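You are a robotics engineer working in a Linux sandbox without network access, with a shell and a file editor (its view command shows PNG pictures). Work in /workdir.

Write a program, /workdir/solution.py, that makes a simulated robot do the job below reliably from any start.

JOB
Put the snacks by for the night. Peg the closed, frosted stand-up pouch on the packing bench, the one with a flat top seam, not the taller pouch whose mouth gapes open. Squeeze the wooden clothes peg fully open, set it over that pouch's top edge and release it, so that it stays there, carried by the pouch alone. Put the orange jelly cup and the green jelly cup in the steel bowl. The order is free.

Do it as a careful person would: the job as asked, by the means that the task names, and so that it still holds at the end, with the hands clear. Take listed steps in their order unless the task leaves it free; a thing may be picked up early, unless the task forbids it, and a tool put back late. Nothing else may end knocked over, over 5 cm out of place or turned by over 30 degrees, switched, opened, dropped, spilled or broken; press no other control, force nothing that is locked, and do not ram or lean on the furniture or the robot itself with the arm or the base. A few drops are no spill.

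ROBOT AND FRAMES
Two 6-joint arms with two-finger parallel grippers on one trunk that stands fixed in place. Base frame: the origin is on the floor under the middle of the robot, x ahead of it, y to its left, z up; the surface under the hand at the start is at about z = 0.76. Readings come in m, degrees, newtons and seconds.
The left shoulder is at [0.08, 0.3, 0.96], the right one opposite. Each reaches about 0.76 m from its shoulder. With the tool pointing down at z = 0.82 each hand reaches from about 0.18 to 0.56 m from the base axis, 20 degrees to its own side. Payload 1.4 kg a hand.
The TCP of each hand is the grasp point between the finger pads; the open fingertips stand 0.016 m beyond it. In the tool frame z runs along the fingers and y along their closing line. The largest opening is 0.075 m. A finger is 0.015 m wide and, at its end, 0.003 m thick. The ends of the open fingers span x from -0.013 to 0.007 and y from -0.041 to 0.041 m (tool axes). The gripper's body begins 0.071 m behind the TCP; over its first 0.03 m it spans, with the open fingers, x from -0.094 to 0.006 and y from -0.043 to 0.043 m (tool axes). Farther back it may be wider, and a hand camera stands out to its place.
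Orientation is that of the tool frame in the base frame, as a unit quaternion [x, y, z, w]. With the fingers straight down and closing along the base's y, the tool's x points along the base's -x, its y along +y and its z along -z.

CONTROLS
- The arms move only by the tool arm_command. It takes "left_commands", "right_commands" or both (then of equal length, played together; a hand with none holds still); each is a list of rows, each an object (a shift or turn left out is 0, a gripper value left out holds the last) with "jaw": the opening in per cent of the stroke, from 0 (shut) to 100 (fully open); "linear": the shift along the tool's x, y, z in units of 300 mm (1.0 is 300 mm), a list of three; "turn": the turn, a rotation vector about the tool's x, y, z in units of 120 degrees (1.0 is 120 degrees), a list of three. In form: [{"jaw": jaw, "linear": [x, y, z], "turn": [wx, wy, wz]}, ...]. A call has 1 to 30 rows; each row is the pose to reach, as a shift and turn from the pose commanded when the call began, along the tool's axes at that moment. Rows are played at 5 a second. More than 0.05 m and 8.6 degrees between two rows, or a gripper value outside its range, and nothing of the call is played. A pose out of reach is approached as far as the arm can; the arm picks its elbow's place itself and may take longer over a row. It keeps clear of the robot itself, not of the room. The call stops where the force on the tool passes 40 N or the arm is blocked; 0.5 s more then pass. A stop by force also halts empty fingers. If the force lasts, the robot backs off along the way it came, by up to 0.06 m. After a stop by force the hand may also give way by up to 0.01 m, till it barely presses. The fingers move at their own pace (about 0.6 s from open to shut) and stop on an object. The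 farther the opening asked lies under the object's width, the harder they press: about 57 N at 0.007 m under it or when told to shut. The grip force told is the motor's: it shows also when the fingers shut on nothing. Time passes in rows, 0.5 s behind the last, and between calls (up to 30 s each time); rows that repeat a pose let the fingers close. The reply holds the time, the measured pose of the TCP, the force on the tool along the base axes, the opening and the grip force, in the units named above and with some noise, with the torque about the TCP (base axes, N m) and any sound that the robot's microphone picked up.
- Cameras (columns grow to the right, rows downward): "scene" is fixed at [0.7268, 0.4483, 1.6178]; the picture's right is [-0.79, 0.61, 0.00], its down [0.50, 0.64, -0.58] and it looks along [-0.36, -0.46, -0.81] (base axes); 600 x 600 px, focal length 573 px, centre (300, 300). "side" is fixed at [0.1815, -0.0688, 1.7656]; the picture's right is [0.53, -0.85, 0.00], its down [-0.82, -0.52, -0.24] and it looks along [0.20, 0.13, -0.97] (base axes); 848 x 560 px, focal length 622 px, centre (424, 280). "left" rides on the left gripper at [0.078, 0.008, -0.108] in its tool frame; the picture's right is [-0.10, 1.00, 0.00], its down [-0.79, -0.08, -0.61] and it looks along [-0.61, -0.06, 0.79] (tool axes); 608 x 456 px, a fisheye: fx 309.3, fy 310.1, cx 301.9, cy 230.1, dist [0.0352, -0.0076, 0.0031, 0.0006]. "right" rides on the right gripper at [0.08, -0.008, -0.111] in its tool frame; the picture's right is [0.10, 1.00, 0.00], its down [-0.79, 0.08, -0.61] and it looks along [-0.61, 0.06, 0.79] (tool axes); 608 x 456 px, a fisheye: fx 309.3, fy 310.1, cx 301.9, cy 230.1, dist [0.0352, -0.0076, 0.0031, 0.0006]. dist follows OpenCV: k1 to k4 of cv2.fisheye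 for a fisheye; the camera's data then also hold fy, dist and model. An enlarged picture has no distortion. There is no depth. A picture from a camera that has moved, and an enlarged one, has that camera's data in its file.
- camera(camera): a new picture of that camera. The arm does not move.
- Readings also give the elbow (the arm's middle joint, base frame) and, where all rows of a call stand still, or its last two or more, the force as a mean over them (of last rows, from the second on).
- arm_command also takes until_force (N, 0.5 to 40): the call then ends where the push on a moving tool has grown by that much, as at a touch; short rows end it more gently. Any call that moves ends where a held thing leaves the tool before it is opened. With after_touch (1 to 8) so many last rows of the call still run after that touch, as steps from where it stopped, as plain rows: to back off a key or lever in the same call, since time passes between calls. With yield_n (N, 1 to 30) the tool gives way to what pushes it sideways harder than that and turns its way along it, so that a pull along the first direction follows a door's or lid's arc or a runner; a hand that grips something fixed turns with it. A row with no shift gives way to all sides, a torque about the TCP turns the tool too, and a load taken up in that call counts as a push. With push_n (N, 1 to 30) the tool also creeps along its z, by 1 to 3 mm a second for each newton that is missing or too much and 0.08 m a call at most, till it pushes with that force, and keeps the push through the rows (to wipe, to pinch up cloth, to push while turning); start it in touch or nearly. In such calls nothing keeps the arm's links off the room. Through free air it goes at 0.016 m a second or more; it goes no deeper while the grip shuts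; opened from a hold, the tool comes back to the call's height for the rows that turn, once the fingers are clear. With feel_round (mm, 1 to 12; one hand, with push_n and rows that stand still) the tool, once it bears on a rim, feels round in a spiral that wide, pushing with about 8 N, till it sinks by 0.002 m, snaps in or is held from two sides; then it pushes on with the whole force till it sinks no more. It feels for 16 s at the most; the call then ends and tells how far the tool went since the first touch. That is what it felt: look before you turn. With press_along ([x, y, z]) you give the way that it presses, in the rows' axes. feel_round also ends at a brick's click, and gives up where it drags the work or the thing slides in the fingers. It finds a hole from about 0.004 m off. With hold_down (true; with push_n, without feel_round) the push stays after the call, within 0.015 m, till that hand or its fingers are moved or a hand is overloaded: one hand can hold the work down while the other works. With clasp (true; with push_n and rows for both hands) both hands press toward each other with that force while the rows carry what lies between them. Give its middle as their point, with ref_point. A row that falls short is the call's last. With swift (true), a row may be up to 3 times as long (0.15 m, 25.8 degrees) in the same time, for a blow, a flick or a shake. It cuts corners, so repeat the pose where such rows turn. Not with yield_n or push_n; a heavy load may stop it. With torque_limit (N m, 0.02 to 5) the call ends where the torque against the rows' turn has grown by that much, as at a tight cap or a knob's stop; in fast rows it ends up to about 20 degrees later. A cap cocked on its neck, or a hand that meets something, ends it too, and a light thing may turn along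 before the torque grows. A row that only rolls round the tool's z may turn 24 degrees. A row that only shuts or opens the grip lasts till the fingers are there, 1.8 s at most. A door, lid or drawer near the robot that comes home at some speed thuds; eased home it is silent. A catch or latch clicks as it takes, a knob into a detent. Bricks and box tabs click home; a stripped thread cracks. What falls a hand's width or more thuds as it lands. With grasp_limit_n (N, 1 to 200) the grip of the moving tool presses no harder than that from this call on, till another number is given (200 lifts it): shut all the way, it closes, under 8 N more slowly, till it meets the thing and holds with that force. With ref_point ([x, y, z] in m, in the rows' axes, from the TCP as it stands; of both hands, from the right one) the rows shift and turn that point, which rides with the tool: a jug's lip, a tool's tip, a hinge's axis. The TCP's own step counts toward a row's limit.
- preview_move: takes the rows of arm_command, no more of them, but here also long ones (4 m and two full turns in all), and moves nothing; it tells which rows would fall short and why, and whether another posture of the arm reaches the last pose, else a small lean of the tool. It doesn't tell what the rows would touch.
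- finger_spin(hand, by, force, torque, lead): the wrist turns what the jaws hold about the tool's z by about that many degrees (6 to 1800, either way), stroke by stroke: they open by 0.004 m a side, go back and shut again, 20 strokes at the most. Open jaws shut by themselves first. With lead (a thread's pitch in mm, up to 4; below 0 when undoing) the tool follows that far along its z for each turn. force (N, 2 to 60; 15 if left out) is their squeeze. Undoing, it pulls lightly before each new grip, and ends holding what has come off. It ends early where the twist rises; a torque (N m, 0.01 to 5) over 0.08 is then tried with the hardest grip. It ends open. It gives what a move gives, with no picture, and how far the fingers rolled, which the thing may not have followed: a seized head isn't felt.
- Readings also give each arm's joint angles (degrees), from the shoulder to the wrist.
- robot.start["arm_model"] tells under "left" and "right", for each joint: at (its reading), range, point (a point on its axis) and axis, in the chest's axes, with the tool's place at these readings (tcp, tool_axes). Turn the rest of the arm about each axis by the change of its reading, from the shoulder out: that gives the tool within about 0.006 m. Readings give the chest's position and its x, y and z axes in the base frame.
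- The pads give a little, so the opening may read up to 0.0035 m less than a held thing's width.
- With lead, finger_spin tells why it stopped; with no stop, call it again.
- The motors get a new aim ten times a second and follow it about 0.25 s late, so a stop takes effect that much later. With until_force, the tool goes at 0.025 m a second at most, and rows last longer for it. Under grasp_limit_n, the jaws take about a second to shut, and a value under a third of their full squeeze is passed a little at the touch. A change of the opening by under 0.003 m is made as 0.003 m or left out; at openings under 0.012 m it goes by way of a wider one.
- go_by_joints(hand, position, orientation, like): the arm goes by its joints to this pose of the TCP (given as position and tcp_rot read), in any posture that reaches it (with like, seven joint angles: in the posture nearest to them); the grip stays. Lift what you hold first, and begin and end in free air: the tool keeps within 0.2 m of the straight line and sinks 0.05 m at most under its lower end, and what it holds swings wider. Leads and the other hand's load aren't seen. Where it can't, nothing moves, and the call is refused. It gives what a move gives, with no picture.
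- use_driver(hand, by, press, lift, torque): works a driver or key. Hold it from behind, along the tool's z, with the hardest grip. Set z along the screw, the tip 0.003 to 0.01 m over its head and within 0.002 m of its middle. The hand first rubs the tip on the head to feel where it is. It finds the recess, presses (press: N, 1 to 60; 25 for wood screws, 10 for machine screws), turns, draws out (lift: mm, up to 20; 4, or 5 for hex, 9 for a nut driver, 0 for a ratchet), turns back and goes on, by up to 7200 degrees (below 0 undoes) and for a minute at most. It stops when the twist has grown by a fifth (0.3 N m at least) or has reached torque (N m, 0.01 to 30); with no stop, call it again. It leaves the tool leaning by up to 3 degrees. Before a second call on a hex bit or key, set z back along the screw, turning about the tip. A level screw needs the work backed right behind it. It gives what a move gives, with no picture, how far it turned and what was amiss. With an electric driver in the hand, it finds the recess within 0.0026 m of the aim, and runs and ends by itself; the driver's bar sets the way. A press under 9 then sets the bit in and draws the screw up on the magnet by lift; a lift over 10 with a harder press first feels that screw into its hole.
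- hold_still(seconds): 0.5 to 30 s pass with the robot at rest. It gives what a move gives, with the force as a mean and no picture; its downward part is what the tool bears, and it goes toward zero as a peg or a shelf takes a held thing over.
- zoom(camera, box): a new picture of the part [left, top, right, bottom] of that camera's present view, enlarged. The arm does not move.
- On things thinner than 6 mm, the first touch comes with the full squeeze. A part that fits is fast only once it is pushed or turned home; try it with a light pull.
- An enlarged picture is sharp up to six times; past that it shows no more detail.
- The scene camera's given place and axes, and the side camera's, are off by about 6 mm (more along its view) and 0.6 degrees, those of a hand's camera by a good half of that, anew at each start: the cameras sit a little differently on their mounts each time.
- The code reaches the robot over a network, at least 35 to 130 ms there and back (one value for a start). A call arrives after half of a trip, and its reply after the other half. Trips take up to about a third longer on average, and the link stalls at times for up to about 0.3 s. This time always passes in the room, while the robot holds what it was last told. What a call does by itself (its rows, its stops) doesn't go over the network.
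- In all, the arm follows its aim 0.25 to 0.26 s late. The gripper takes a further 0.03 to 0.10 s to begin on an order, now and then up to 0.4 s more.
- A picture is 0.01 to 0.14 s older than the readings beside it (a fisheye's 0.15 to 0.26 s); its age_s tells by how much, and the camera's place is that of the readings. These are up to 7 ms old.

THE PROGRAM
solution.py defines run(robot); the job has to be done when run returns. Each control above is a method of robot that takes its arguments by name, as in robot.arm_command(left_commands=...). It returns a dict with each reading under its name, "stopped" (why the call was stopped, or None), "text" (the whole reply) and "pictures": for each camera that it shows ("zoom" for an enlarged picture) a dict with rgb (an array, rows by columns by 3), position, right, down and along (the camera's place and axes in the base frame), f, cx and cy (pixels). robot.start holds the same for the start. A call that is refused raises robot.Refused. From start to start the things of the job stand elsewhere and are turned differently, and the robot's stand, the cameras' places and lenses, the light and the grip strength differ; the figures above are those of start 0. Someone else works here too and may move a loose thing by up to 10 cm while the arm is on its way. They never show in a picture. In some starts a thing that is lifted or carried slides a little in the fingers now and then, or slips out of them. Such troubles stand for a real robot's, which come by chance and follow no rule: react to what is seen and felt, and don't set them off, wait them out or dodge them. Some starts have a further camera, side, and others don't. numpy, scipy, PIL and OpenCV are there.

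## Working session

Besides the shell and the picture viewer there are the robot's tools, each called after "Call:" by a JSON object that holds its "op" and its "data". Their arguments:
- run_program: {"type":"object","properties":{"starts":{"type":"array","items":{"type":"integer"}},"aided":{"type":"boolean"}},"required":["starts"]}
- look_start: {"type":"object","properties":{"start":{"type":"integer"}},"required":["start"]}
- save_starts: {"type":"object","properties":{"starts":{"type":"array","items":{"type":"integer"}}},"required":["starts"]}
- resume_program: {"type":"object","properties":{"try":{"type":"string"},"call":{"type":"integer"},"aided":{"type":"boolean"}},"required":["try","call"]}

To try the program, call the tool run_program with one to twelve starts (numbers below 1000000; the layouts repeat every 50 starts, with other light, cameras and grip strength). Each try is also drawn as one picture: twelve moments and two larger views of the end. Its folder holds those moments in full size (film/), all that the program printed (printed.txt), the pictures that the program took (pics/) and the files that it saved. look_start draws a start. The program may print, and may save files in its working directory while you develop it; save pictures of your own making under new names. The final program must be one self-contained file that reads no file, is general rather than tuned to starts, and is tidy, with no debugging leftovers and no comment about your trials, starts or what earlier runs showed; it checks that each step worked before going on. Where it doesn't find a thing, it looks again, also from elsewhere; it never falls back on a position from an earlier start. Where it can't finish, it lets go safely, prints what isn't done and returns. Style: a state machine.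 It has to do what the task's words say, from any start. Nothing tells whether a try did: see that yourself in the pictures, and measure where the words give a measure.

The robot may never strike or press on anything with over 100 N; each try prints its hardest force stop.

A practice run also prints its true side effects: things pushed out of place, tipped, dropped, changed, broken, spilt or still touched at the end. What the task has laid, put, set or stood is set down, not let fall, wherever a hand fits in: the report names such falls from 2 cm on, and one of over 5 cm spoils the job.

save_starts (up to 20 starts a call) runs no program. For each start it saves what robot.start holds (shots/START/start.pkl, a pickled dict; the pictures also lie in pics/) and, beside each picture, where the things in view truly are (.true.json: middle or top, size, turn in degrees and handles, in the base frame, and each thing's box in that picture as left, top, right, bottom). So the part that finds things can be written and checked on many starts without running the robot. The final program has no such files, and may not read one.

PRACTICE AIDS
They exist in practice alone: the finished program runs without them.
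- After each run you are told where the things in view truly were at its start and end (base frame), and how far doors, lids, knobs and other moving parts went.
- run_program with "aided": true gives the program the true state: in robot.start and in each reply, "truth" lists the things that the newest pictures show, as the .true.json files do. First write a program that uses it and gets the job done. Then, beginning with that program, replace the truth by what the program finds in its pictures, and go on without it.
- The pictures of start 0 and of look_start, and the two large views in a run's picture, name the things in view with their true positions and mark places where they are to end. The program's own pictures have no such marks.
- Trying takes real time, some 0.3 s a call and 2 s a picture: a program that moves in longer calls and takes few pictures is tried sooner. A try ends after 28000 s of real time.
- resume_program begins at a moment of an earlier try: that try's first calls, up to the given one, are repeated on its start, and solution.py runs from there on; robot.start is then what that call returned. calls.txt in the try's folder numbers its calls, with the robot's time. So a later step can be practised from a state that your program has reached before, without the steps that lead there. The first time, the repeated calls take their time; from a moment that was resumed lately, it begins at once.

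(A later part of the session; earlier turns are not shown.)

Call:
{"op": "run_program", "data": {"starts": [463,413,223,513,321], "aided": true}}

```text
start 463: the program ran to its end; ended at 191 s after 142 calls; force stops 0; side effects: none; picture: runs/111_start463/film.png
truly, at the start (base frame, m): clothes peg jaw middle [0.394, -0.039, 0.769], turned to -0.0 degrees (shut 0.0, open 12.0); clothes peg middle [0.392, -0.034, 0.763], turned -71.0 degrees; green wafer roll pouch middle [0.541, 0.08, 0.84], turned -28.0 degrees; jelly cup middle [0.502, 0.185, 0.771], turned 155.0 degrees; steel mixing bowl middle [0.761, -0.149, 0.805], turned -120.0 degrees; jelly cup middle [0.478, -0.247, 0.771], turned 105.0 degrees; sealer timer dial middle [0.611, -0.365, 0.791], turned to 0.0 degrees (shut 0.0, open 240.0); memo pad middle [0.629, 0.33, 0.764], turned -110.0 degrees; clear wrapper middle [0.671, 0.361, 0.76], its own corners [[0.638, 0.399, 0.76], [0.63, 0.33, 0.76], [0.705, 0.322, 0.76], [0.712, 0.391, 0.76]], 100% lying open; sealer arm middle [0.763, -0.37, 0.902], turned to -0.0 degrees (shut 0.0, open 20.0); heat sealer middle [0.78, -0.37, 0.809], turned -90.0 degrees; tea carton flap middle [0.777, 0.212, 0.768], turned to 52.0 degrees (shut 0.0, open 88.0)
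truly, at the end (base frame, m): clothes peg jaw middle [0.394, -0.039, 0.769], turned to -0.0 degrees (shut 0.0, open 12.0); clothes peg middle [0.392, -0.034, 0.763], turned -71.0 degrees; green wafer roll pouch middle [0.541, 0.08, 0.84], turned -28.0 degrees; jelly cup middle [0.773, -0.126, 0.776], turned -176.0 degrees; steel mixing bowl middle [0.761, -0.149, 0.805], turned -120.0 degrees; jelly cup middle [0.786, -0.158, 0.775], turned 176.0 degrees; sealer timer dial middle [0.611, -0.365, 0.791], turned to 0.0 degrees (shut 0.0, open 240.0); memo pad middle [0.629, 0.33, 0.764], turned -110.0 degrees; clear wrapper middle [0.671, 0.361, 0.76], its own corners [[0.638, 0.399, 0.76], [0.63, 0.33, 0.76], [0.705, 0.322, 0.76], [0.712, 0.391, 0.76]], 100% lying open; sealer arm middle [0.763, -0.37, 0.902], turned to -0.0 degrees (shut 0.0, open 20.0)
truly, parts that move: clothes peg jaw turns from 0 (shut) to 12 (open) degrees: -0 at the start, -0 to -0 on the way, -0 at the end; sealer timer dial turns from 0 (shut) to 240 (open) degrees: 0 at the start, 0 to 0 on the way, 0 at the end; sealer arm turns from 0 (shut) to 20 (open) degrees: -0 at the start, -0 to -0 on the way, -0 at the end; tea carton flap turns from 0 (shut) to 88 (open) degrees: 52 at the start, 52 to 52 on the way, 52 at the end
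take: the green cup is not where it was
All done.

start 413: the program ran to its end; ended at 183 s after 131 calls; force stops 0; side effects: jelly cup was let fall 3 cm into its place; picture: runs/111_start413/film.png
truly, at the start (base frame, m): clothes peg jaw middle [0.394, -0.039, 0.769], turned to -0.0 degrees (shut 0.0, open 12.0); clothes peg middle [0.392, -0.034, 0.763], turned -71.0 degrees; green wafer roll pouch middle [0.541, 0.08, 0.84], turned -28.0 degrees; jelly cup middle [0.502, 0.185, 0.771], turned 155.0 degrees; steel mixing bowl middle [0.761, -0.149, 0.805], turned -120.0 degrees; jelly cup middle [0.478, -0.247, 0.771], turned 105.0 degrees; sealer timer dial middle [0.611, -0.365, 0.791], turned to 0.0 degrees (shut 0.0, open 240.0); memo pad middle [0.629, 0.33, 0.764], turned -110.0 degrees; clear wrapper middle [0.671, 0.361, 0.76], its own corners [[0.638, 0.399, 0.76], [0.63, 0.33, 0.76], [0.705, 0.322, 0.76], [0.712, 0.391, 0.76]], 100% lying open; sealer arm middle [0.763, -0.37, 0.902], turned to -0.0 degrees (shut 0.0, open 20.0); heat sealer middle [0.78, -0.37, 0.809], turned -90.0 degrees; tea carton flap middle [0.777, 0.212, 0.768], turned to 52.0 degrees (shut 0.0, open 88.0)
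truly, at the end (base frame, m): clothes peg jaw middle [0.394, -0.039, 0.769], turned to -0.0 degrees (shut 0.0, open 12.0); clothes peg middle [0.392, -0.034, 0.763], turned -71.0 degrees; green wafer roll pouch middle [0.541, 0.08, 0.84], turned -28.0 degrees; jelly cup middle [0.778, -0.111, 0.784], turned -89.0 degrees; steel mixing bowl middle [0.761, -0.149, 0.805], turned -118.0 degrees; jelly cup middle [0.776, -0.149, 0.775], turned 109.0 degrees; sealer timer dial middle [0.611, -0.365, 0.791], turned to 0.0 degrees (shut 0.0, open 240.0); memo pad middle [0.629, 0.33, 0.764], turned -110.0 degrees; sealer arm middle [0.763, -0.37, 0.902], turned to -0.0 degrees (shut 0.0, open 20.0); clear wrapper middle [0.671, 0.361, 0.76], its own corners [[0.638, 0.399, 0.76], [0.63, 0.33, 0.76], [0.705, 0.322, 0.76], [0.712, 0.391, 0.76]], 100% lying open
truly, parts that move: clothes peg jaw turns from 0 (shut) to 12 (open) degrees: -0 at the start, -0 to -0 on the way, -0 at the end; sealer timer dial turns from 0 (shut) to 240 (open) degrees: 0 at the start, 0 to 0 on the way, 0 at the end; sealer arm turns from 0 (shut) to 20 (open) degrees: -0 at the start, -0 to -0 on the way, -0 at the end; tea carton flap turns from 0 (shut) to 88 (open) degrees: 52 at the start, 52 to 52 on the way, 52 at the end
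All done.

start 223: the program ran to its end; ended at 218 s after 159 calls; force stops 0; side effects: none; picture: runs/111_start223/film.png
truly, at the start (base frame, m): clothes peg jaw middle [0.336, -0.004, 0.769], turned to -0.0 degrees (shut 0.0, open 12.0); clothes peg middle [0.34, -0.007, 0.763], turned 141.0 degrees; green wafer roll pouch middle [0.491, 0.129, 0.84], turned 37.0 degrees; jelly cup middle [0.429, 0.326, 0.771], turned 108.0 degrees; steel mixing bowl middle [0.725, -0.091, 0.805], turned -104.0 degrees; jelly cup middle [0.437, -0.076, 0.771], turned 65.0 degrees; sealer timer dial middle [0.561, -0.365, 0.791], turned to 0.0 degrees (shut 0.0, open 240.0); memo pad middle [0.579, 0.33, 0.764], turned -110.0 degrees; clear wrapper middle [0.621, 0.361, 0.76], its own corners [[0.588, 0.399, 0.76], [0.58, 0.33, 0.76], [0.655, 0.322, 0.76], [0.662, 0.391, 0.76]], 100% lying open; sealer arm middle [0.713, -0.37, 0.902], turned to -0.0 degrees (shut 0.0, open 20.0); heat sealer middle [0.73, -0.37, 0.809], turned -90.0 degrees; tea carton flap middle [0.727, 0.212, 0.768], turned to 52.0 degrees (shut 0.0, open 88.0); foil tea packet middle [0.795, 0.217, 0.77], turned 94.0 degrees; tea carton middle [0.793, 0.217, 0.772], turned 94.0 degrees
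truly, at the end (base frame, m): clothes peg jaw middle [0.336, -0.004, 0.769], turned to -0.0 degrees (shut 0.0, open 12.0); clothes peg middle [0.34, -0.007, 0.763], turned 141.0 degrees; green wafer roll pouch middle [0.491, 0.129, 0.84], turned 37.0 degrees; jelly cup middle [0.733, -0.057, 0.782], turned 20.0 degrees; steel mixing bowl middle [0.723, -0.092, 0.805], turned -104.0 degrees; jelly cup middle [0.74, -0.085, 0.775], turned 30.0 degrees; sealer timer dial middle [0.561, -0.365, 0.791], turned to 0.0 degrees (shut 0.0, open 240.0); memo pad middle [0.579, 0.33, 0.764], turned -110.0 degrees; sealer arm middle [0.713, -0.37, 0.902], turned to -0.0 degrees (shut 0.0, open 20.0); clear wrapper middle [0.621, 0.361, 0.76], its own corners [[0.588, 0.399, 0.76], [0.58, 0.33, 0.76], [0.655, 0.322, 0.76], [0.662, 0.391, 0.76]], 100% lying open
truly, parts that move: clothes peg jaw turns from 0 (shut) to 12 (open) degrees: -0 at the start, -0 to -0 on the way, -0 at the end; sealer timer dial turns from 0 (shut) to 240 (open) degrees: 0 at the start, 0 to 0 on the way, 0 at the end; sealer arm turns from 0 (shut) to 20 (open) degrees: -0 at the start, -0 to -0 on the way, -0 at the end; tea carton flap turns from 0 (shut) to 88 (open) degrees: 52 at the start, 52 to 52 on the way, 52 at the end
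no side
inspect: the orange cup is not where it was
take: the orange cup is not where it was
inspect: the orange cup is not where it was
All done.

start 513: the program ran to its end; ended at 187 s after 145 calls; force stops 0; side effects: jelly cup was let fall 3 cm into its place; picture: runs/111_start513/film.png
truly, at the start (base frame, m): clothes peg jaw middle [0.394, -0.039, 0.769], turned to -0.0 degrees (shut 0.0, open 12.0); clothes peg middle [0.392, -0.034, 0.763], turned -71.0 degrees; green wafer roll pouch middle [0.541, 0.08, 0.84], turned -28.0 degrees; jelly cup middle [0.502, 0.185, 0.771], turned 155.0 degrees; steel mixing bowl middle [0.761, -0.149, 0.805], turned -120.0 degrees; jelly cup middle [0.478, -0.247, 0.771], turned 105.0 degrees; sealer timer dial middle [0.611, -0.365, 0.791], turned to 0.0 degrees (shut 0.0, open 240.0); memo pad middle [0.629, 0.33, 0.764], turned -110.0 degrees; clear wrapper middle [0.671, 0.361, 0.76], its own corners [[0.638, 0.399, 0.76], [0.63, 0.33, 0.76], [0.705, 0.322, 0.76], [0.712, 0.391, 0.76]], 100% lying open; sealer arm middle [0.763, -0.37, 0.902], turned to -0.0 degrees (shut 0.0, open 20.0); heat sealer middle [0.78, -0.37, 0.809], turned -90.0 degrees; tea carton flap middle [0.777, 0.212, 0.768], turned to 52.0 degrees (shut 0.0, open 88.0)
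truly, at the end (base frame, m): clothes peg jaw middle [0.394, -0.039, 0.769], turned to -0.0 degrees (shut 0.0, open 12.0); clothes peg middle [0.392, -0.034, 0.763], turned -71.0 degrees; green wafer roll pouch middle [0.541, 0.08, 0.84], turned -28.0 degrees; jelly cup middle [0.787, -0.131, 0.776], turned 29.0 degrees; steel mixing bowl middle [0.759, -0.148, 0.805], turned -120.0 degrees; jelly cup middle [0.777, -0.154, 0.775], turned 116.0 degrees; sealer timer dial middle [0.611, -0.365, 0.791], turned to 0.0 degrees (shut 0.0, open 240.0); memo pad middle [0.629, 0.33, 0.764], turned -110.0 degrees; clear wrapper middle [0.671, 0.361, 0.76], its own corners [[0.638, 0.399, 0.76], [0.63, 0.33, 0.76], [0.705, 0.322, 0.76], [0.712, 0.391, 0.76]], 100% lying open; sealer arm middle [0.763, -0.37, 0.902], turned to -0.0 degrees (shut 0.0, open 20.0)
truly, parts that move: clothes peg jaw turns from 0 (shut) to 12 (open) degrees: -0 at the start, -0 to -0 on the way, -0 at the end; sealer timer dial turns from 0 (shut) to 240 (open) degrees: 0 at the start, 0 to 0 on the way, 0 at the end; sealer arm turns from 0 (shut) to 20 (open) degrees: -0 at the start, -0 to -0 on the way, -0 at the end; tea carton flap turns from 0 (shut) to 88 (open) degrees: 52 at the start, 52 to 52 on the way, 52 at the end
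no side
take: no hand can get at the orange cup
All done.

start 321: the program ran to its end; ended at 176 s after 122 calls; force stops 0; side effects: none; picture: runs/111_start321/film.png
truly, at the start (base frame, m): clothes peg jaw middle [0.428, -0.01, 0.769], turned to -0.0 degrees (shut 0.0, open 12.0); clothes peg middle [0.424, -0.012, 0.763], turned 30.0 degrees; green wafer roll pouch middle [0.557, 0.031, 0.84], turned 31.0 degrees; jelly cup middle [0.402, 0.076, 0.771], turned -82.0 degrees; steel mixing bowl middle [0.476, -0.237, 0.805], turned 113.0 degrees; jelly cup middle [0.282, -0.322, 0.771], turned 170.0 degrees; memo pad middle [0.529, 0.23, 0.764], turned -110.0 degrees; clear wrapper middle [0.571, 0.261, 0.76], its own corners [[0.538, 0.299, 0.76], [0.53, 0.23, 0.76], [0.605, 0.222, 0.76], [0.612, 0.291, 0.76]], 100% lying open; sealer timer dial middle [0.511, -0.465, 0.791], turned to 0.0 degrees (shut 0.0, open 240.0); sealer arm middle [0.663, -0.47, 0.902], turned to -0.0 degrees (shut 0.0, open 20.0); heat sealer middle [0.68, -0.47, 0.809], turned -90.0 degrees; tea carton flap middle [0.677, 0.112, 0.768], turned to 52.0 degrees (shut 0.0, open 88.0); foil tea packet middle [0.745, 0.117, 0.77], turned 94.0 degrees; tea carton middle [0.743, 0.117, 0.772], turned 94.0 degrees; spiral biscuit middle [0.802, 0.363, 0.791], turned 128.0 degrees; spiral biscuit middle [0.801, 0.36, 0.778], turned -111.0 degrees
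truly, at the end (base frame, m): clothes peg jaw middle [0.428, -0.01, 0.769], turned to -0.0 degrees (shut 0.0, open 12.0); clothes peg middle [0.424, -0.012, 0.763], turned 30.0 degrees; green wafer roll pouch middle [0.557, 0.031, 0.84], turned 31.0 degrees; jelly cup middle [0.514, -0.344, 0.782], turned -66.0 degrees; steel mixing bowl middle [0.508, -0.309, 0.805], turned 114.0 degrees; jelly cup middle [0.5, -0.291, 0.775], turned 167.0 degrees; sealer timer dial middle [0.511, -0.465, 0.791], turned to 0.0 degrees (shut 0.0, open 240.0); memo pad middle [0.529, 0.23, 0.764], turned -110.0 degrees; sealer arm middle [0.663, -0.47, 0.902], turned to -0.0 degrees (shut 0.0, open 20.0); clear wrapper middle [0.571, 0.261, 0.76], its own corners [[0.538, 0.299, 0.76], [0.53, 0.23, 0.76], [0.605, 0.222, 0.76], [0.612, 0.291, 0.76]], 100% lying open; heat sealer middle [0.68, -0.47, 0.809], turned -90.0 degrees
truly, parts that move: clothes peg jaw turns from 0 (shut) to 12 (open) degrees: -0 at the start, -0 to -0 on the way, -0 at the end; sealer timer dial turns from 0 (shut) to 240 (open) degrees: 0 at the start, 0 to 0 on the way, 0 at the end; sealer arm turns from 0 (shut) to 20 (open) degrees: -0 at the start, -0 to -0 on the way, -0 at the end; tea carton flap turns from 0 (shut) to 88 (open) degrees: 52 at the start, 52 to 52 on the way, 52 at the end
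no side
put_in_bowl: the bowl is not where it was
All done.
```

```bash
cd /workdir && for r in runs/111*; do echo $r; grep -E "RELEASE end|RELEASE.*bowltilt [1-9]|into_bowl r" $r/log.txt | cut -c1-190; done
```

```text
runs/111_start223
  [28] into_bowl right -5.28
  [31] into_bowl right -4.27
  RELEASE end 38 plan [  7.6  26.9 -61.4] read [  7.5  27.5 -60.1] bowltilt 0 moved [0. 0. 0.] true [  2.  13. -53.] wallgap 42.3 cuptilt 48
  [140] into_bowl right -4.85
  [143] into_bowl right -4.70
  RELEASE end 151 plan [  0.5  41.  -60.1] read [  0.9  40.9 -59.2] bowltilt 0 moved [0. 0. 0.] true [  1.  42. -58.] wallgap 24.8 cuptilt 43
runs/111_start321
  [37] into_bowl right -1.59
  [46] into_bowl right -1.64
  [49] into_bowl right -1.67
  RELEASE end 58 plan [-10.5  24.4 -67.1] read [ -9.6  24.2 -66.8] bowltilt 0 moved [0. 0. 0.] true [-11.  24. -63.] wallgap 28.4 cuptilt 15
  [95] into_bowl right -2.32
  [99] into_bowl right -2.26
  RELEASE end 106 plan [  5.  -34.1 -66.2] read [  5.  -34.4 -66.5] bowltilt 0 moved [0. 0. 0.] true [  6. -38. -64.] wallgap 21.9 cuptilt 20
runs/111_start413
  [30] into_bowl right -6.86
  [34] into_bowl right -5.90
  RELEASE end 44 plan [ 18.6 -16.3 -56.6] read [ 21.7 -17.  -44.3] bowltilt 0 moved [0. 0. 0.] true [ 10. -13. -44.] wallgap 49.8 cuptilt 43
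  [111] into_bowl right -6.47
  [114] into_bowl right -6.93
  RELEASE end 123 plan [ 15.5  37.7 -47.6] read [ 18.3  40.1 -37.7] bowltilt 0 moved [0. 0. 0.] true [ 16.  40. -43.] wallgap 35.2 cuptilt 50
runs/111_start463
  [46] into_bowl right -6.77
  [50] into_bowl right -6.35
  RELEASE end 57 plan [ 25.7 -18.9 -51.2] read [ 28.4 -17.5 -46.8] bowltilt 0 moved [0. 0. 0.] true [ 21. -16. -51.] wallgap 39.2 cuptilt 36
  [123] into_bowl right -6.41
  [126] into_bowl right -6.66
  RELEASE end 134 plan [ 13.   31.8 -52.1] read [ 12.2  30.5 -59.8] bowltilt 0 moved [0. 0. 0.] true [  7.  31. -66.] wallgap 23.4 cuptilt 44
runs/111_start513
  [30] into_bowl right -6.96
  [33] into_bowl right -6.11
  RELEASE end 40 plan [ 20.1 -18.6 -55.4] read [ 20.8 -19.6 -55.1] bowltilt 0 moved [0. 0. 0.] true [ 13. -12. -55.] wallgap 39.1 cuptilt 43
  [109] into_bowl right -6.92
  [112] into_bowl right -8.67
  RELEASE end 121 plan [-43.1  -3.8 -17. ] read [-37.8  -4.4 -23.8] bowltilt 0 moved [0. 0. 0.] true [-30.   9. -28.] wallgap 53.9 cuptilt 36
```

```bash
cd /workdir && ls && cat build.sh && wc -l src/*.py && cat todo.txt
```

```text
__pycache__
build.sh
dev.py
e1.py
e10.py
e11.py
e12.py
e13.py
e14.py
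e15.py
e16.py
e17.py
e18.py
e19.py
e2.py
e3.py
e4.py
e5.py
e6.py
e7.py
e8.py
e9.py
ed.py
exp.sh
exp_head.py
expo.pkl
fits.pkl
hovers.pkl
kin.py
lab.py
lg.sh
lint.py
lying.pkl
mode.txt
mont.py
mouth.py
noside.txt
o1.txt
o2.txt
orient.pkl
orient2.pkl
orient3.pkl
p1.py
pics
rings.pkl
runs
shots
show.py
solution.py
src
src_old1
src_old2
src_old3
src_old4
st.sh
start0
strip.py
t1.py
t10.py
t11.py
t12.py
t13.py
t14.py
t15.py
t16.py
t17.py
t18.py
t19.py
t2.py
t20.py
t21.py
t22.py
t23.py
t24.py
t25.py
t26.py
t27.py
t28.py
t29.py
t3.py
t30.py
t31.py
t32.py
t33.py
t34.py
t35.py
t36.py
t4.py
t40.py
t41.py
t42.py
t43.py
t44.py
t45.py
t46.py
t47.py
t48.py
t49.py
t5.py
t50.py
t51.py
t52.py
t53.py
t54.py
t55.py
t56.py
t57.py
t58.py
t59.py
t6.py
t60.py
t61.py
t62.py
t63.py
t64.py
t65.py
t66.py
t67.py
t68.py
t69.py
t7.py
t70.py
t71.py
t72.py
t73.py
t74.py
t8.py
t9.py
todo.txt
truth.py
v
x_rel.py
x_slip.py
x_stroke.py
#!/bin/sh
cd /workdir
if [ "$1" = final ]; then cat src/[a-y]_*.py > solution.py; else cat src/*.py > solution.py; fi
python3 -c "import ast;ast.parse(open('solution.py').read())" && wc -l solution.py
  136 src/a_geometry.py
  460 src/b_vision.py
  235 src/c_arm.py
  285 src/d_plan.py
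  651 src/e_job.py
  131 src/z_debug.py
 1898 total
green cup,orange cup
```

```bash
cd /workdir && cat src/e_job.py
```

```text
# ------------------------------------------------------------------ the job

TASKS = {  # the peg comes last, so that nothing brushes it off
    'green cup': 'the green jelly cup in the bowl',
    'orange cup': 'the orange jelly cup in the bowl',
    'peg': 'the peg on the closed pouch',
}
MOST_STEPS = 100  # states passed for one task
PRECISION = {'peg': 0.0014, **dict.fromkeys(CUPS, 0.002)}
LIKENESS = {'peg': 0.8, **dict.fromkeys(CUPS, 0.6)}  # the share of an outline that has to fit, from close by
GRIP_FORCE = {'peg': 200, **dict.fromkeys(CUPS, 18)}
GRIP_WIDTH = {'peg': (0.003, 0.0145), **dict.fromkeys(CUPS, (0.012, 0.042))}
MOST_FALL, BOWL_GIVE = 0.032, 0.025  # rather than let a cup fall farther, the hand dips a far bowl's rim that much
TAILS_SHUT = 0.012  # the width over the peg's tails with nothing in its mouth
TAILS_OPEN = (0.0052, 0.0093)  # the same when it is fully open: the less, the nearer to its end it is held
TAILS_TAPER = 0.21
SHUT_FORCE, OPEN_FORCE = 3, 28  # too little to open the peg, and enough to keep it open
EASING = (14, 6)  # the forces by which the squeeze is let off
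CREEP = (0.0007, 0.0003, 0.0008, 0.5, 1.2, 2.5)  # how far the squeezed peg may move between the fingers
DAB_STEP = 0.0015
JAW, ASIDE = 0.0038, 0.006  # from the middle of the open peg's mouth to a jaw, and to where that lands well
SPOTS = np.linspace(-0.005, 0.005, 101)
LOOKOUTS = ((0.4, 0.0), (0.4, 0.25), (0.4, -0.25), (0.58, 0.15), (0.58, -0.15))


def need(found, trouble):
    """The option that a planner has found, if it is fit."""
    merit, option = found
    if not np.isfinite(merit):
        raise Setback(trouble)
    return option


def aside(mouth):
    """Where across the seam the mouth has to be for its higher jaw to land on the top edge."""
    return np.copysign(ASIDE, -mouth[Y, X] + 0.03)


class Job:
    """A state machine: each state is a method that returns the next state."""

    def __init__(self, robot):
        self.robot, self.link = robot, Link(robot)
        self.arms = self.link.arms
        self.plan = Planner(self.arms)
        self.places = self.plan.places
        self.todo, self.given_up = list(TASKS), []
        self.steps = self.setbacks = self.searches = 0  # counted for each task
        self.trouble = None
        self.old_sights = []  # the directions from which the thing was looked at since it was last lifted
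        self.task = self.todo[0]
        self.arm = None  # the arm at work
        self.grip = None  # the pose that the thing is to have in its hand
        self.taker = None  # the arm that will set the peg
        self.pinch = None  # the width over the open peg's tails in that hand
        self.pouch = None  # the pouch's pose as that hand's camera sees it
        self.seat = None  # the pose that the peg's mouth is to have, in the seam's frame
        self.edge = None  # the height of the top edge as the arm feels it
        self.overrun = None  # how far below that the last dab was aimed
        self.odds = None  # how likely the peg goes over the seam at each of the spots across it
        self.bite, self.depth = BITE, None  # how far it is to go over the seam, and has gone
        self.wood = None  # its tones in the hand's camera
        self.nudged = np.zeros(3)  # how far the places are shifted from where the fixed cameras show them
        self.sightings = 0  # how often these were compared with a hand's camera

    def run(self):
        state = self.prepare
        while state is not None and self.steps < MOST_STEPS + 4:
            self.steps += 1
            try:
                state = state() if self.steps < MOST_STEPS else self.give_up()
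            except Askew:
                state = self.approach
            except (Setback, self.robot.Refused) as trouble:
                print(f'{state.__name__}: {trouble}')
                self.trouble, state = trouble, self.recover
        undone = [TASKS[name] for name in self.given_up + self.todo]
        print('Not done: ' + '; '.join(undone) if undone else 'All done.')

    def next_task(self):
        self.todo.pop(0)
        self.steps = self.setbacks = self.searches = 0
        self.old_sights.clear()
        return self.choose

    # ---------------------------------------------------------- states

    def prepare(self):
        """Corrects the cameras, notes the sealer and takes the arms out of the view."""
        views = {name: View(picture, self.link.gains[name]) for name, picture in self.robot.start['pictures'].items()}
        sealer = find_sealer(views.values())
        if sealer is not None:
            self.places['sealer'] = sealer
        for arm in self.arms.values():
            self.calibrate(arm)
            arm.follow([HOME])
        bowls = [self.locate('bowl', name, views[name]) for name in self.link.fixed]
        if len(bowls) == 2 and all(bowl is not None for bowl in bowls):
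            self.link.offsets[self.link.fixed[1]][:2] = (at(bowls[0]) - at(bowls[1]))[:2]
        self.plan.map_bench(views[self.link.fixed[0]])
        return self.choose

    def choose(self):
        """Looks over the bench and picks what to do next."""
        if not self.todo:
            return None
        self.task = self.todo[0]
        self.survey()
        for name in ('pouch', 'bowl', self.task):
            if name not in self.places and name not in self.loads() and not self.search(name):
                print(f'The {name} is not to be found.')
                self.searches += 1
                return self.choose if self.searches < 3 else self.give_up
        if self.plan.in_bowl(self.task):
            return self.next_task()
        return self.deliver if self.loads() else self.inspect

    def inspect(self):
        """Looks at the thing from a safe distance; at the peg from its side, to tell tails from mouth."""
        name, place = self.task, self.places[self.task]
        across = footprint(name, place)[0][:3, Y]

        def cost(toward_camera):
            slant = 8 * abs(abs(toward_camera @ across) - 0.72) if name == 'peg' else 1 - toward_camera[:, Z]
            return slant + sum(2 * (toward_camera @ sight > 0.95) for sight in self.old_sights)

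        if name == 'peg':
            self.choose_taker()
        options, favourite = [], self.taker if name == 'peg' else self.choose_grasp()[0]
        for arm in self.arms.values():
            merit, tool = self.plan.vantage(arm, at(place), cost, skip=(name,))
            options.append((merit + 2 * (arm is favourite) - self.glare(arm), (arm, tool)))
        self.arm, tool = need(max(options, key=first), f'no place to look at the {name} from')
        self.travel(self.arm, tool)
        self.survey()
        view = self.link.look(self.arm.name)
        sight = at(view.frame) - at(self.places[name])
        self.old_sights.append(sight / norm(sight))
        place = self.locate(name, self.arm.name, view, at(self.places[name]), 0.12)
        if place is None:
            del self.places[name]
            raise Setback(f'the {name} is not where it was')
        self.anchor(name, place)
        if self.nudged.any():
            self.trim_cameras()
        if name == 'peg':
            self.note(name, orient_peg(self.link.look(self.arm.name, at(place), 0.06), place)[0])
        return self.take

    def take(self):
        """Brings the open fingers near the thing under the eye of the hand's camera."""
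        name = self.task
        arm, tool = self.choose_grasp()
        if tool is None:
            raise Setback(f'no hand can get at the {name}')
        self.arm, self.grip = arm, inverse(tool) @ self.places[name]
        self.go_home(self.plan.other(arm))
        arm.grip(OPENING[name])
        self.travel(arm, tool @ shift(z=-0.05))
        seen, meant = self.track(arm, name, 0.06, any_way=name == 'peg'), tool @ self.grip
        if apart(seen, meant) > 0.03 or norm(untwist(inverse(meant) @ seen)[3:]) > 45:
            return self.take
        arm.place(self.grasp_on(seen) @ shift(z=-0.05), 0.01)
        arm.place(self.grasp_on(self.track(arm, name, 0.036)) @ shift(z=-0.02), 0.003)
        return self.close_in

    def close_in(self):
        """Corrects until the fingers stand beside the thing, as low as the bench lets them."""
        arm, name, above = self.arm, self.task, 1.0
        for step in range(8):
            seen = self.track(arm, name, 0.02)
            goal = self.grasp_on(seen)
            if norm(at(inverse(arm.tool) @ goal) * [1, 0.5, 1]) < PRECISION[name] * (1.1 + step / 5):
                grip = inverse(arm.tool) @ seen
                grip[Y, 3] = 0
                arm.held = Held(name, between_pads(grip) if name == 'peg' else grip)
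                del self.places[name]
                return self.lift
            above, before = (at(arm.tool) - at(goal))[Z], above
            if min(above, before) > 0.0015 and above > before - 0.001:
                if above > 0.006:
                    break
                self.grip = inverse(shift(z=above) @ goal) @ goal @ self.grip
                goal = shift(z=2 * above) @ goal
            arm.line(goal, 0.3)
        raise Setback(f'the fingers do not get to the {name}')

    def lift(self):
        """Grips the thing and lifts it. A peg pinched by its tails is tried once, then carried shut."""
        arm = self.arm
        arm.grip(0, GRIP_FORCE[self.task])
        self.feel_load(arm)
        if arm.held.by_tails:
            self.squeeze_open(arm)
            self.pinch = arm.width
            arm.grip(0, SHUT_FORCE)
        arm.line(shift(z=0.03) @ arm.tool @ shift(z=-0.015))
        self.feel_load(arm)
        self.old_sights.clear()
        return self.deliver

    def deliver(self):
        """Decides where the thing in the hand goes."""
        arm = self.arm
        if self.task == 'peg':
            return self.approach if arm.held.by_tails else self.relay
        if arm is self.bowl_arm() or self.plan.into_bowl(arm, arm.held.grip)[0] > -2.5:
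            return self.put_in_bowl
        return self.relay

    def relay(self):
        """Sets the thing down where the other hand gets at it."""
        self.set_down(self.arm)
        self.go_home(self.arm)
        return self.choose

    def put_in_bowl(self):
        """Lowers the cup into the bowl and lets go; the next look tells whether it is there."""
        arm = self.arm
        way = need(self.plan.into_bowl(arm, arm.held.grip), 'the bowl is out of reach')
        self.travel(arm, way[-1])
        self.feel_load(arm)
        bowl, quality = fit_bowl(self.link.look(arm.name), self.places['bowl'], (0.012, 0.012, 0.008, 3, 3, 1))
        if quality < 0.4 or apart(bowl, self.places['bowl']) > 0.03:
            raise Setback('the bowl is not where it was')
        self.anchor('bowl', bowl)
        at(self.places['bowl'])[Z] = (BENCH + BOWL_HEIGHT + at(bowl)[Z]) / 2  # the readings miss some of the arm's sag
        way = need(self.plan.into_bowl(arm, arm.held.grip), 'the bowl is out of reach')
        self.travel(arm, way[-1])
        for tool in way[-2:0:-1]:
            arm.place(tool, 0.004)
            self.feel_load(arm)
        fall = at(way[0] @ arm.held.grip)[Z] - at(self.places['bowl'])[Z] + BOWL_DEPTH
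        arm.line(shift(z=-np.clip(fall - MOST_FALL, 0, BOWL_GIVE)) @ way[0], 0.3)
        self.release(arm)
        for tool in way[1:]:
            arm.line(tool)
        self.go_home(arm)
        return self.choose

    def approach(self):
        """Carries the peg, mouth down, to a place above the pouch."""
        arm = self.arm
        self.nudge(-self.nudged)
        self.places.pop('perch', None)
        self.pouch = self.places['pouch']
        merit, self.seat = self.plan.onto_pouch(arm, arm.held.grip)
        if not np.isfinite(merit):
            raise BadGrip('the top of the pouch is out of reach')
        tool = self.pouch @ SEAM @ lookout(self.seat) @ inverse(arm.held.grip @ MOUTH)
        self.travel(arm, shift(z=0.01) @ tool @ shift(z=-0.05))
        return self.hover

    def hover(self):
        """Squeezes the peg fully open and brings one of its jaws just above the pouch's top edge."""
        arm, afar = self.arm, lookout(self.seat)
        self.squeeze_open(arm)
        for seat, height, reach in ((afar, 0.018, 0.03), (afar, 0.012, 0.005), (self.seat, 0.01, 0.005)):
            self.see_load(arm)
            mouth = self.see_mouth(arm, reach)
            goal = shift(0, aside(seat), height) @ seat
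            arm.place(self.pouch @ SEAM @ goal @ inverse(self.pouch @ SEAM @ mouth) @ arm.tool, pace=0.3)
        return self.feel_edge

    def feel_edge(self):
        """Dabs lower and lower until that jaw lands on the top edge at the same height again and again."""
        mouth, aim = self.see_mouth(self.arm), aside(self.seat)
        across, above = at(mouth)[1:]
        aside_by, drop, heights = aim - across, above - 0.004, []
        while above > -0.009 and len(heights) < 20:
            across, above, height = self.dab(aside_by, drop)
            heights = sorted([*heights, height])
            landings = np.sum(heights < heights[0] + 0.0015)
            aside_by, drop = (aim - across) / 2, DAB_STEP * (landings < 5)
            for level in (heights[:4], heights[1:5]):
                if len(level) == 4 and np.ptp(level) < 0.0008 and level[0] < heights[0] + 0.0012 and above < 0.006:
                    self.edge = np.median(level) + JAW * abs(mouth[Y, X])
                    self.overrun = DAB_STEP * (min(np.sum(heights < level[0] + 0.0012), 5) - 0.5)
                    self.odds = np.exp(-(SPOTS / 0.0025) ** 2)
                    return self.straddle
        raise BadGrip("the pouch's top edge is not to be felt")

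    def straddle(self):
        """Dabs until the mouth rests just deep enough over the seam; each dab tells more of where that is."""
        mouth, aim = self.see_mouth(self.arm), SPOTS[self.odds.argmax()]
        aside_by, drop, misses, hits = aim - at(mouth)[Y], self.bite - self.overrun, 0, 0
        for count in range(40):
            across, _, height = self.dab(aside_by, drop)
            depth, near = self.edge - height, np.exp(-((SPOTS - across) / 0.0012) ** 2)
            if depth > 0.0007 + JAW * abs(mouth[Y, X]):
                self.odds, misses, hits = self.odds * (1 + 9 * near), 0, hits + 1
                aim, aside_by, drop = across, 0.0, max(0.8 / hits, 0.3) * (self.bite - depth)
            elif depth < -0.001:
                aside_by, drop, misses = (aim - across) / 2, 0.3 * (self.bite - depth) * (misses < 4), misses + 1
            else:
                self.odds, start = self.odds * (1 - 0.7 * near), (aim + across) / 2
                aim = SPOTS[self.odds.argmax()]
                aside_by, drop, misses = aim - start, 0.0007 * (misses < 4), misses + 1
            if abs(depth - self.bite) < 0.0006 + 0.00001 * count:
                self.depth = self.overrun = depth
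                return self.ease
        raise BadGrip('the peg does not go over the seam')

    def ease(self):
< truncated lines 305-349 >
..._up(self):
        """Sets down what is held and leaves the task undone."""
        self.free_arms(keep=False)
        self.given_up.append(self.task)
        return self.next_task()

    # ---------------------------------------------------------- choosing

    def bowl_arm(self):
        return min(self.arms.values(), key=lambda arm: apart(arm.frames(HOME)[0], self.places['bowl']))

    def glare(self, arm):
        """The cost of relying on a hand's camera whose pictures are overexposed."""
        return 12 * max(0.82 - self.link.gains[arm.name][1], 0)

    def choose_taker(self):
        """Picks the arm that will set the peg."""
        options = [(self.plan.onto_pouch(arm, TAIL_GRIP)[0] + (arm is self.taker) - self.glare(arm), arm)
                   for arm in self.arms.values()]
        self.taker = need(max(options, key=first), 'the top of the pouch is out of reach')

    def direct_grasp(self, place):
        """The arm that can take the thing straight on to its goal, with its grasp's merit and pose."""
        if self.task in CUPS:
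            return self.bowl_arm(), *self.plan.grasp(self.bowl_arm(), self.task, place)
        found = self.plan.grasp(self.taker, 'peg', place, by_tails=True) if on_its_side(place) else (-np.inf, None)
        return self.taker, *found

    def relay_pose(self, arm, grip):
        """The merit and the tool's pose of setting the thing down for the hand that takes it on."""
        return self.plan.onto_bench(arm, self.task, grip, lambda place: self.direct_grasp(place)[1])

    def grasp_on(self, seen):
        """The tool's pose for the chosen grip on the thing where the hand's camera sees it."""
        arm, name = self.arm, self.task
        tool = pose(at(seen @ inverse(self.grip)), (self.places[name] @ inverse(self.grip))[:3, :3])
        if self.plan.clearance(arm, arm.solve(tool)[0], arm.width, (name, 'bench')) < -0.012:
            raise Setback(f'there is no room to take the {name}')
        return tool

    def choose_grasp(self):
        """The arm and the tool's pose for taking the thing, by way of a relay if that is much easier."""
        name, place = self.task, self.places[self.task]
        arm, merit, tool = self.direct_grasp(place)
        options = [(merit + 2 + self.steps / 10, (arm, tool))]
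        for arm, facing in itertools.product(self.arms.values(), (0, 180) if name == 'peg' else [0]):
            merit, tool = self.plan.grasp(arm, name, place, facing=facing)
            if name == 'peg' and merit - 2 > options[0][0]:
                merit += max(self.relay_pose(arm, between_pads(inverse(tool) @ place))[0], -30)
            elif name == 'peg':
                continue
            options.append((merit, (arm, tool)))
        return max(options, key=first)[1]

    # ---------------------------------------------------------- finding things

    def calibrate(self, arm):
        """Corrects the place of the hand's camera by where it shows the fingertips."""
        for _ in range(4):
            view = self.link.look(arm.name, at(arm.tool @ shift(0.006, 0, 0.016)), 0.058)
            tips = find_fingertips(view, arm.tool, arm.width)
            if tips is not None:
                true, rays = tips[0], tips[1] - at(view.frame)
                rays /= norm(rays, axis=1, keepdims=True)
                across = np.eye(3) - rays[:, :, None] * rays[:, None, :]
                camera = np.linalg.solve(across.sum(0), np.einsum('kij,kj->i', across, true))
                if norm(across[0] @ (true[0] - camera)) < 0.0008 and norm(camera - at(view.frame)) < 0.016:
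                    self.link.offsets[arm.name] += (camera - at(view.frame)) @ arm.tool[:3, :3]
                    return
            arm.line(shift(-0.01, 0, 0.035) @ arm.tool)

    def locate(self, name, camera, view, around=(0.5, 0.0), half=0.42):
        """A thing's pose as one camera sees it, or None."""
        tilt, height = (3, 0.012) if camera in self.arms else (0.6, 0.002)
        doubt = (0.01, 0.01, height, tilt, tilt, 5)
        if name in CUPS:
            inside = cup_in_bowl(view, name, self.places['bowl']) if 'bowl' in self.places else None
            if inside is not None:
                return inside
            fits = (fit_any_cup(self.link.look(camera, at(guess), 0.05), name, guess, doubt)
                    for guess in rough_cups(view, name, around, half)[:3])
        elif name == 'peg':
            fits = (fit_lying_peg(self.link.look(camera, at(guess), 0.06), guess, doubt)
                    for guess in rough_pegs(view, around, half))
        elif name == 'bowl':
            fits = (fit_bowl(view, guess, doubt) for guess in rough_bowls(view, around, half))
        else:
            guesses = sorted(rough_pouches(view, around, half), key=lambda guess: norm(at(guess)[:2] - around[:2]))
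            closes = ((self.link.look(camera, at(guess), 0.1), guess) for guess in guesses[:3])
            fits = (fit_pouch(close, match_pouch(close, guess, 0.045, range(0, 360, 3)), doubt)
                    for close, guess in closes)
        return next((place for place, quality in fits if quality > 0.6 and not self.plan.on_sealer(view, place)), None)

    def note(self, name, place):
        self.places[name] = settle(name, place)

    def survey(self):
        """Looks anew, with the fixed cameras, for all that stands on the bench; what is hidden keeps its place."""
        self.nudge(-self.nudged)
        wanted = [name for name in ('bowl', 'pouch', *TASKS) if name not in self.loads()]
        for camera in self.link.fixed:
            if wanted:
                view = self.link.look(camera)
                self.plan.map_bench(view)
            for name in list(wanted):
                area = (at(self.places[name]), 0.18) if name in self.places else ()
                place = self.locate(name, camera, view, *area)
                if place is not None:
                    self.note(name, place)
                    wanted.remove(name)

    def search(self, name):
        """Looks for a thing with a hand's camera from several places, and with the fixed cameras again."""
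        points = [np.r_[spot, BENCH] for spot in LOOKOUTS]
        if name in CUPS:
            points.insert(0, at(self.places['bowl']) - BOWL_DEPTH * UP)
        for point in points:
            options = [(*self.plan.vantage(arm, point, lambda up: 3 - 3 * up[:, Z], (0.36, 0.42), ('bowl',)), arm)
                       for arm in self.arms.values() if arm.held is None]
            merit, tool, arm = max(options, key=first)
            if np.isfinite(merit):
                self.travel(arm, tool)
                self.survey()
                place = self.locate(name, arm.name, self.link.look(arm.name), point, 0.2)
                if place is not None:
                    self.note(name, place)
                self.go_home(arm)
            if name in self.places:
                return True
        return False

    def anchor(self, name, place):
        """Takes a hand camera's word for where a thing is; a small difference applies to all known places."""
        move = (at(place) - at(self.places[name])) * [1, 1, 0]
        if norm(move) < (0.03 if self.sightings else 0.06):
            self.nudge(move)
        self.note(name, place)

    def nudge(self, move):
        self.nudged = self.nudged + move
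        for name in self.places:
            self.places[name] = pose(move) @ self.places[name]

    def trim_cameras(self):
        """Corrects the fixed cameras by the mean of the differences that the hands' cameras have shown."""
        self.sightings += 1
        share = self.nudged / self.sightings
        self.nudged = self.nudged - share
        self.plan.map_frame = pose(share) @ self.plan.map_frame
        for camera in self.link.fixed:
            self.link.offsets[camera] += share

    def track(self, arm, name, reach, any_way=False):
        """The pose of a cup or the peg, seen from close by. With any_way, the peg may lie another way round."""
        known = self.places[name]
        foot, rest = footprint(name, known)
        view = self.link.look(arm.name, at(known), 0.04 + reach)
        doubt = (0.008, 0.008, 0.008, 3, 3, 4)
        if name == 'peg':
            roughs = rough_pegs(view, at(foot), 0.04 + reach)
        else:
            roughs = rough_cups(view, name, at(foot), 0.03 + reach)
        guesses = [known, *(pose([*at(rough)[:2], BENCH], foot[:3, :3]) @ rest for rough in roughs[:1])]
        fits = (fit_cup(view, name, guess, doubt) if name in CUPS else fit_lying_peg(view, guess, doubt)
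                for guess in guesses)
        place, quality = max(fits, key=second)
        if any_way and quality < LIKENESS[name]:
            turned = orient_peg(view, place)
            place, quality = turned if turned[1] > LIKENESS[name] else (place, quality)
        level = footprint(name, place)[1][Z, :3] @ place[Z, :3] > 0.97
        if quality < max(LIKENESS[name] - 0.04 * self.setbacks, 0.5) or not level or apart(place, known) > reach:
            raise Setback(f'the {name} is not where it was')
        self.anchor(name, place)
        return place

    def see_load(self, arm):
        """Measures anew how the open peg sits between the fingers, where it may have slid or swung."""
        self.feel_load(arm)
        grip = between_pads(arm.held.grip @ shift((self.pinch - arm.width) / TAILS_TAPER))
        view = self.link.look(arm.name, at(arm.tool @ grip), 0.055)
        peg, quality = fit_open_peg(view, arm.tool @ grip, (0.003, 0.002, 0.001, 1, 1.2, 4))
        if quality < 0.5:
            raise BadGrip('the peg does not sit well between the fingers')
        arm.held, self.pinch, self.wood = Held('peg', inverse(arm.tool) @ peg), arm.width, jaw_tones(view, peg)
        if norm(untwist(inverse(grip) @ arm.held.grip)[3:]) > 14:
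            raise Setback('the peg has swung between the fingers')

    def see_mouth(self, arm, reach=0.0):
        """The pose of the held peg's mouth in the seam's frame; with a reach, the pouch is sought anew."""
        peg = arm.tool @ arm.held.grip
        view = self.link.look(arm.name, (at(peg) + at(self.pouch)) / 2, 0.065 + reach)
        crept, quality = fit_open_peg(view, peg, CREEP)
        if quality > 0.6:
            slide, swing = untwist(inverse(peg @ PINCH) @ crept @ PINCH)[[0, 5]]
            arm.held, peg = Held('peg', arm.held.grip @ PINCH @ shift(slide) @ turn(Z, swing) @ inverse(PINCH)), crept
        pouch, quality = self.pouch, 0.0
        if not reach:
            pouch, quality = fit_pouch(view, match_pouch(view, pouch, 0.008, [0]), (0.005, 0.005, 0.003, 0.2, 0.5, 1))
        if quality < 0.3:
            pouch, quality = seek_pouch(view, self.pouch, reach + 0.01)
            if quality < 0.4:
                raise Setback('the pouch is not where it was')
        self.pouch = pouch
        self.anchor('pouch', pouch)
        return inverse(pouch @ SEAM) @ peg @ MOUTH

    # ---------------------------------------------------------- moving and holding

    def travel(self, arm, goal):
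        """Takes the arm by a clear route to a pose or to joint angles."""
        joints = goal if goal.ndim == 1 else arm.solve(goal)[0]
        stopped = arm.follow(self.plan.route(arm, joints), 1.0 if arm.held is None else 0.7)
        if stopped:
            raise Setback(f'the {arm.name} arm stopped: {stopped}')

    def go_home(self, arm):
        if norm(arm.joints - HOME) > 4:
            self.travel(arm, HOME)

    def back_off(self, arm, *moves):
        """Makes the first of these moves (back along the fingers, up) that is within reach."""
        for back, up in moves:
            goal = shift(z=up) @ arm.tool @ shift(z=-back)
            if arm.solve(goal)[1] > 1:
                arm.line(goal, 0.3)
                return

    def free_arms(self, keep):
        """Takes both arms out of the way, the empty one first."""
        for arm in sorted(self.arms.values(), key=lambda arm: arm.held is not None):
            if arm.held is not None and not self.bears(arm):
                arm.held = None
            if arm.held is None and arm.width < 0.02:
                arm.grip(0.044)
            if self.plan.clearance(arm, arm.joints, arm.width) < 0.015:
                passing = arm.held is None and self.loads()
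                self.back_off(arm, *([(0.06, 0)] if passing else []), (0.01, 0.04), (0, 0.03), (0.04, 0))
            if arm.held is not None and arm.held.by_tails:
                arm.grip(0, SHUT_FORCE)
            if arm.held is not None and not keep:
                self.set_down(arm)
            self.go_home(arm)

    def dab(self, aside_by, drop):
        """One stroke of the peg, that much farther across the seam and lower than the last.

        Returns where its mouth is then seen, across and above the seam, and its height by the readings.
        """
        arm = self.arm
        stopped = arm.stroke(arm.held.grip @ MOUTH, (self.pouch @ SEAM)[:3, Y] * [1, 1, 0], aside_by, drop)
        if stopped:
            raise Setback(f'the {arm.name} arm stopped: {stopped}')
        mouth = self.see_mouth(arm)
        if abs(arm.width - self.pinch) > 0.00055 or (abs(mouth - self.seat)[[Y, X], [Y, X]] > (0.09, 0.22)).any():
            self.back_off(arm, (0, 0.03))
            raise Askew
        return *at(mouth)[1:], at(self.pouch @ SEAM @ mouth)[Z]

    def loads(self):
        return [arm.held.name for arm in self.arms.values() if arm.held is not None]

    def bears(self, arm):
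        least, most = GRIP_WIDTH[arm.held.name]
        return least < arm.width < most

    def feel_load(self, arm):
        if not self.bears(arm):
            raise Setback(f'the {arm.held.name} is not in the {arm.name} hand')

    def squeeze_open(self, arm):
        """Squeezes the peg's tails with all force, then just enough to keep it fully open."""
        arm.grip(0, OPEN_FORCE)
        width = arm.grip(0)
        arm.grip(0, OPEN_FORCE)
        self.feel_load(arm)
        if not TAILS_OPEN[0] < width < TAILS_OPEN[1]:
            raise BadGrip('the peg is not held so that it opens well')

    def release(self, arm):
        arm.grip(RELEASE[arm.held.name])
        arm.held = None

    def set_down(self, arm):
        """Lowers the load until the bench bears it, and lets go."""
        name = arm.held.name
        tool = need(self.relay_pose(arm, arm.held.grip), f'no place to set the {name} down')
        self.go_home(self.plan.other(arm))
        self.travel(arm, shift(z=0.05) @ tool)
        arm.place(shift(z=0.015) @ tool)
        arm.line(tool, 0.2)
        for _ in range(4):
            before = at(arm.tool)[Z]
            arm.line(shift(z=-0.006) @ arm.tool, 0.2)
            if before - at(arm.tool)[Z] < 0.0025:
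                break
        self.note(name, arm.tool @ arm.held.grip)
        self.release(arm)
        self.back_off(arm, (0.03, -0.012))
        self.back_off(arm, (0.01, 0.03), (0, 0.04))


def run(robot):
    Job(robot).run()
```

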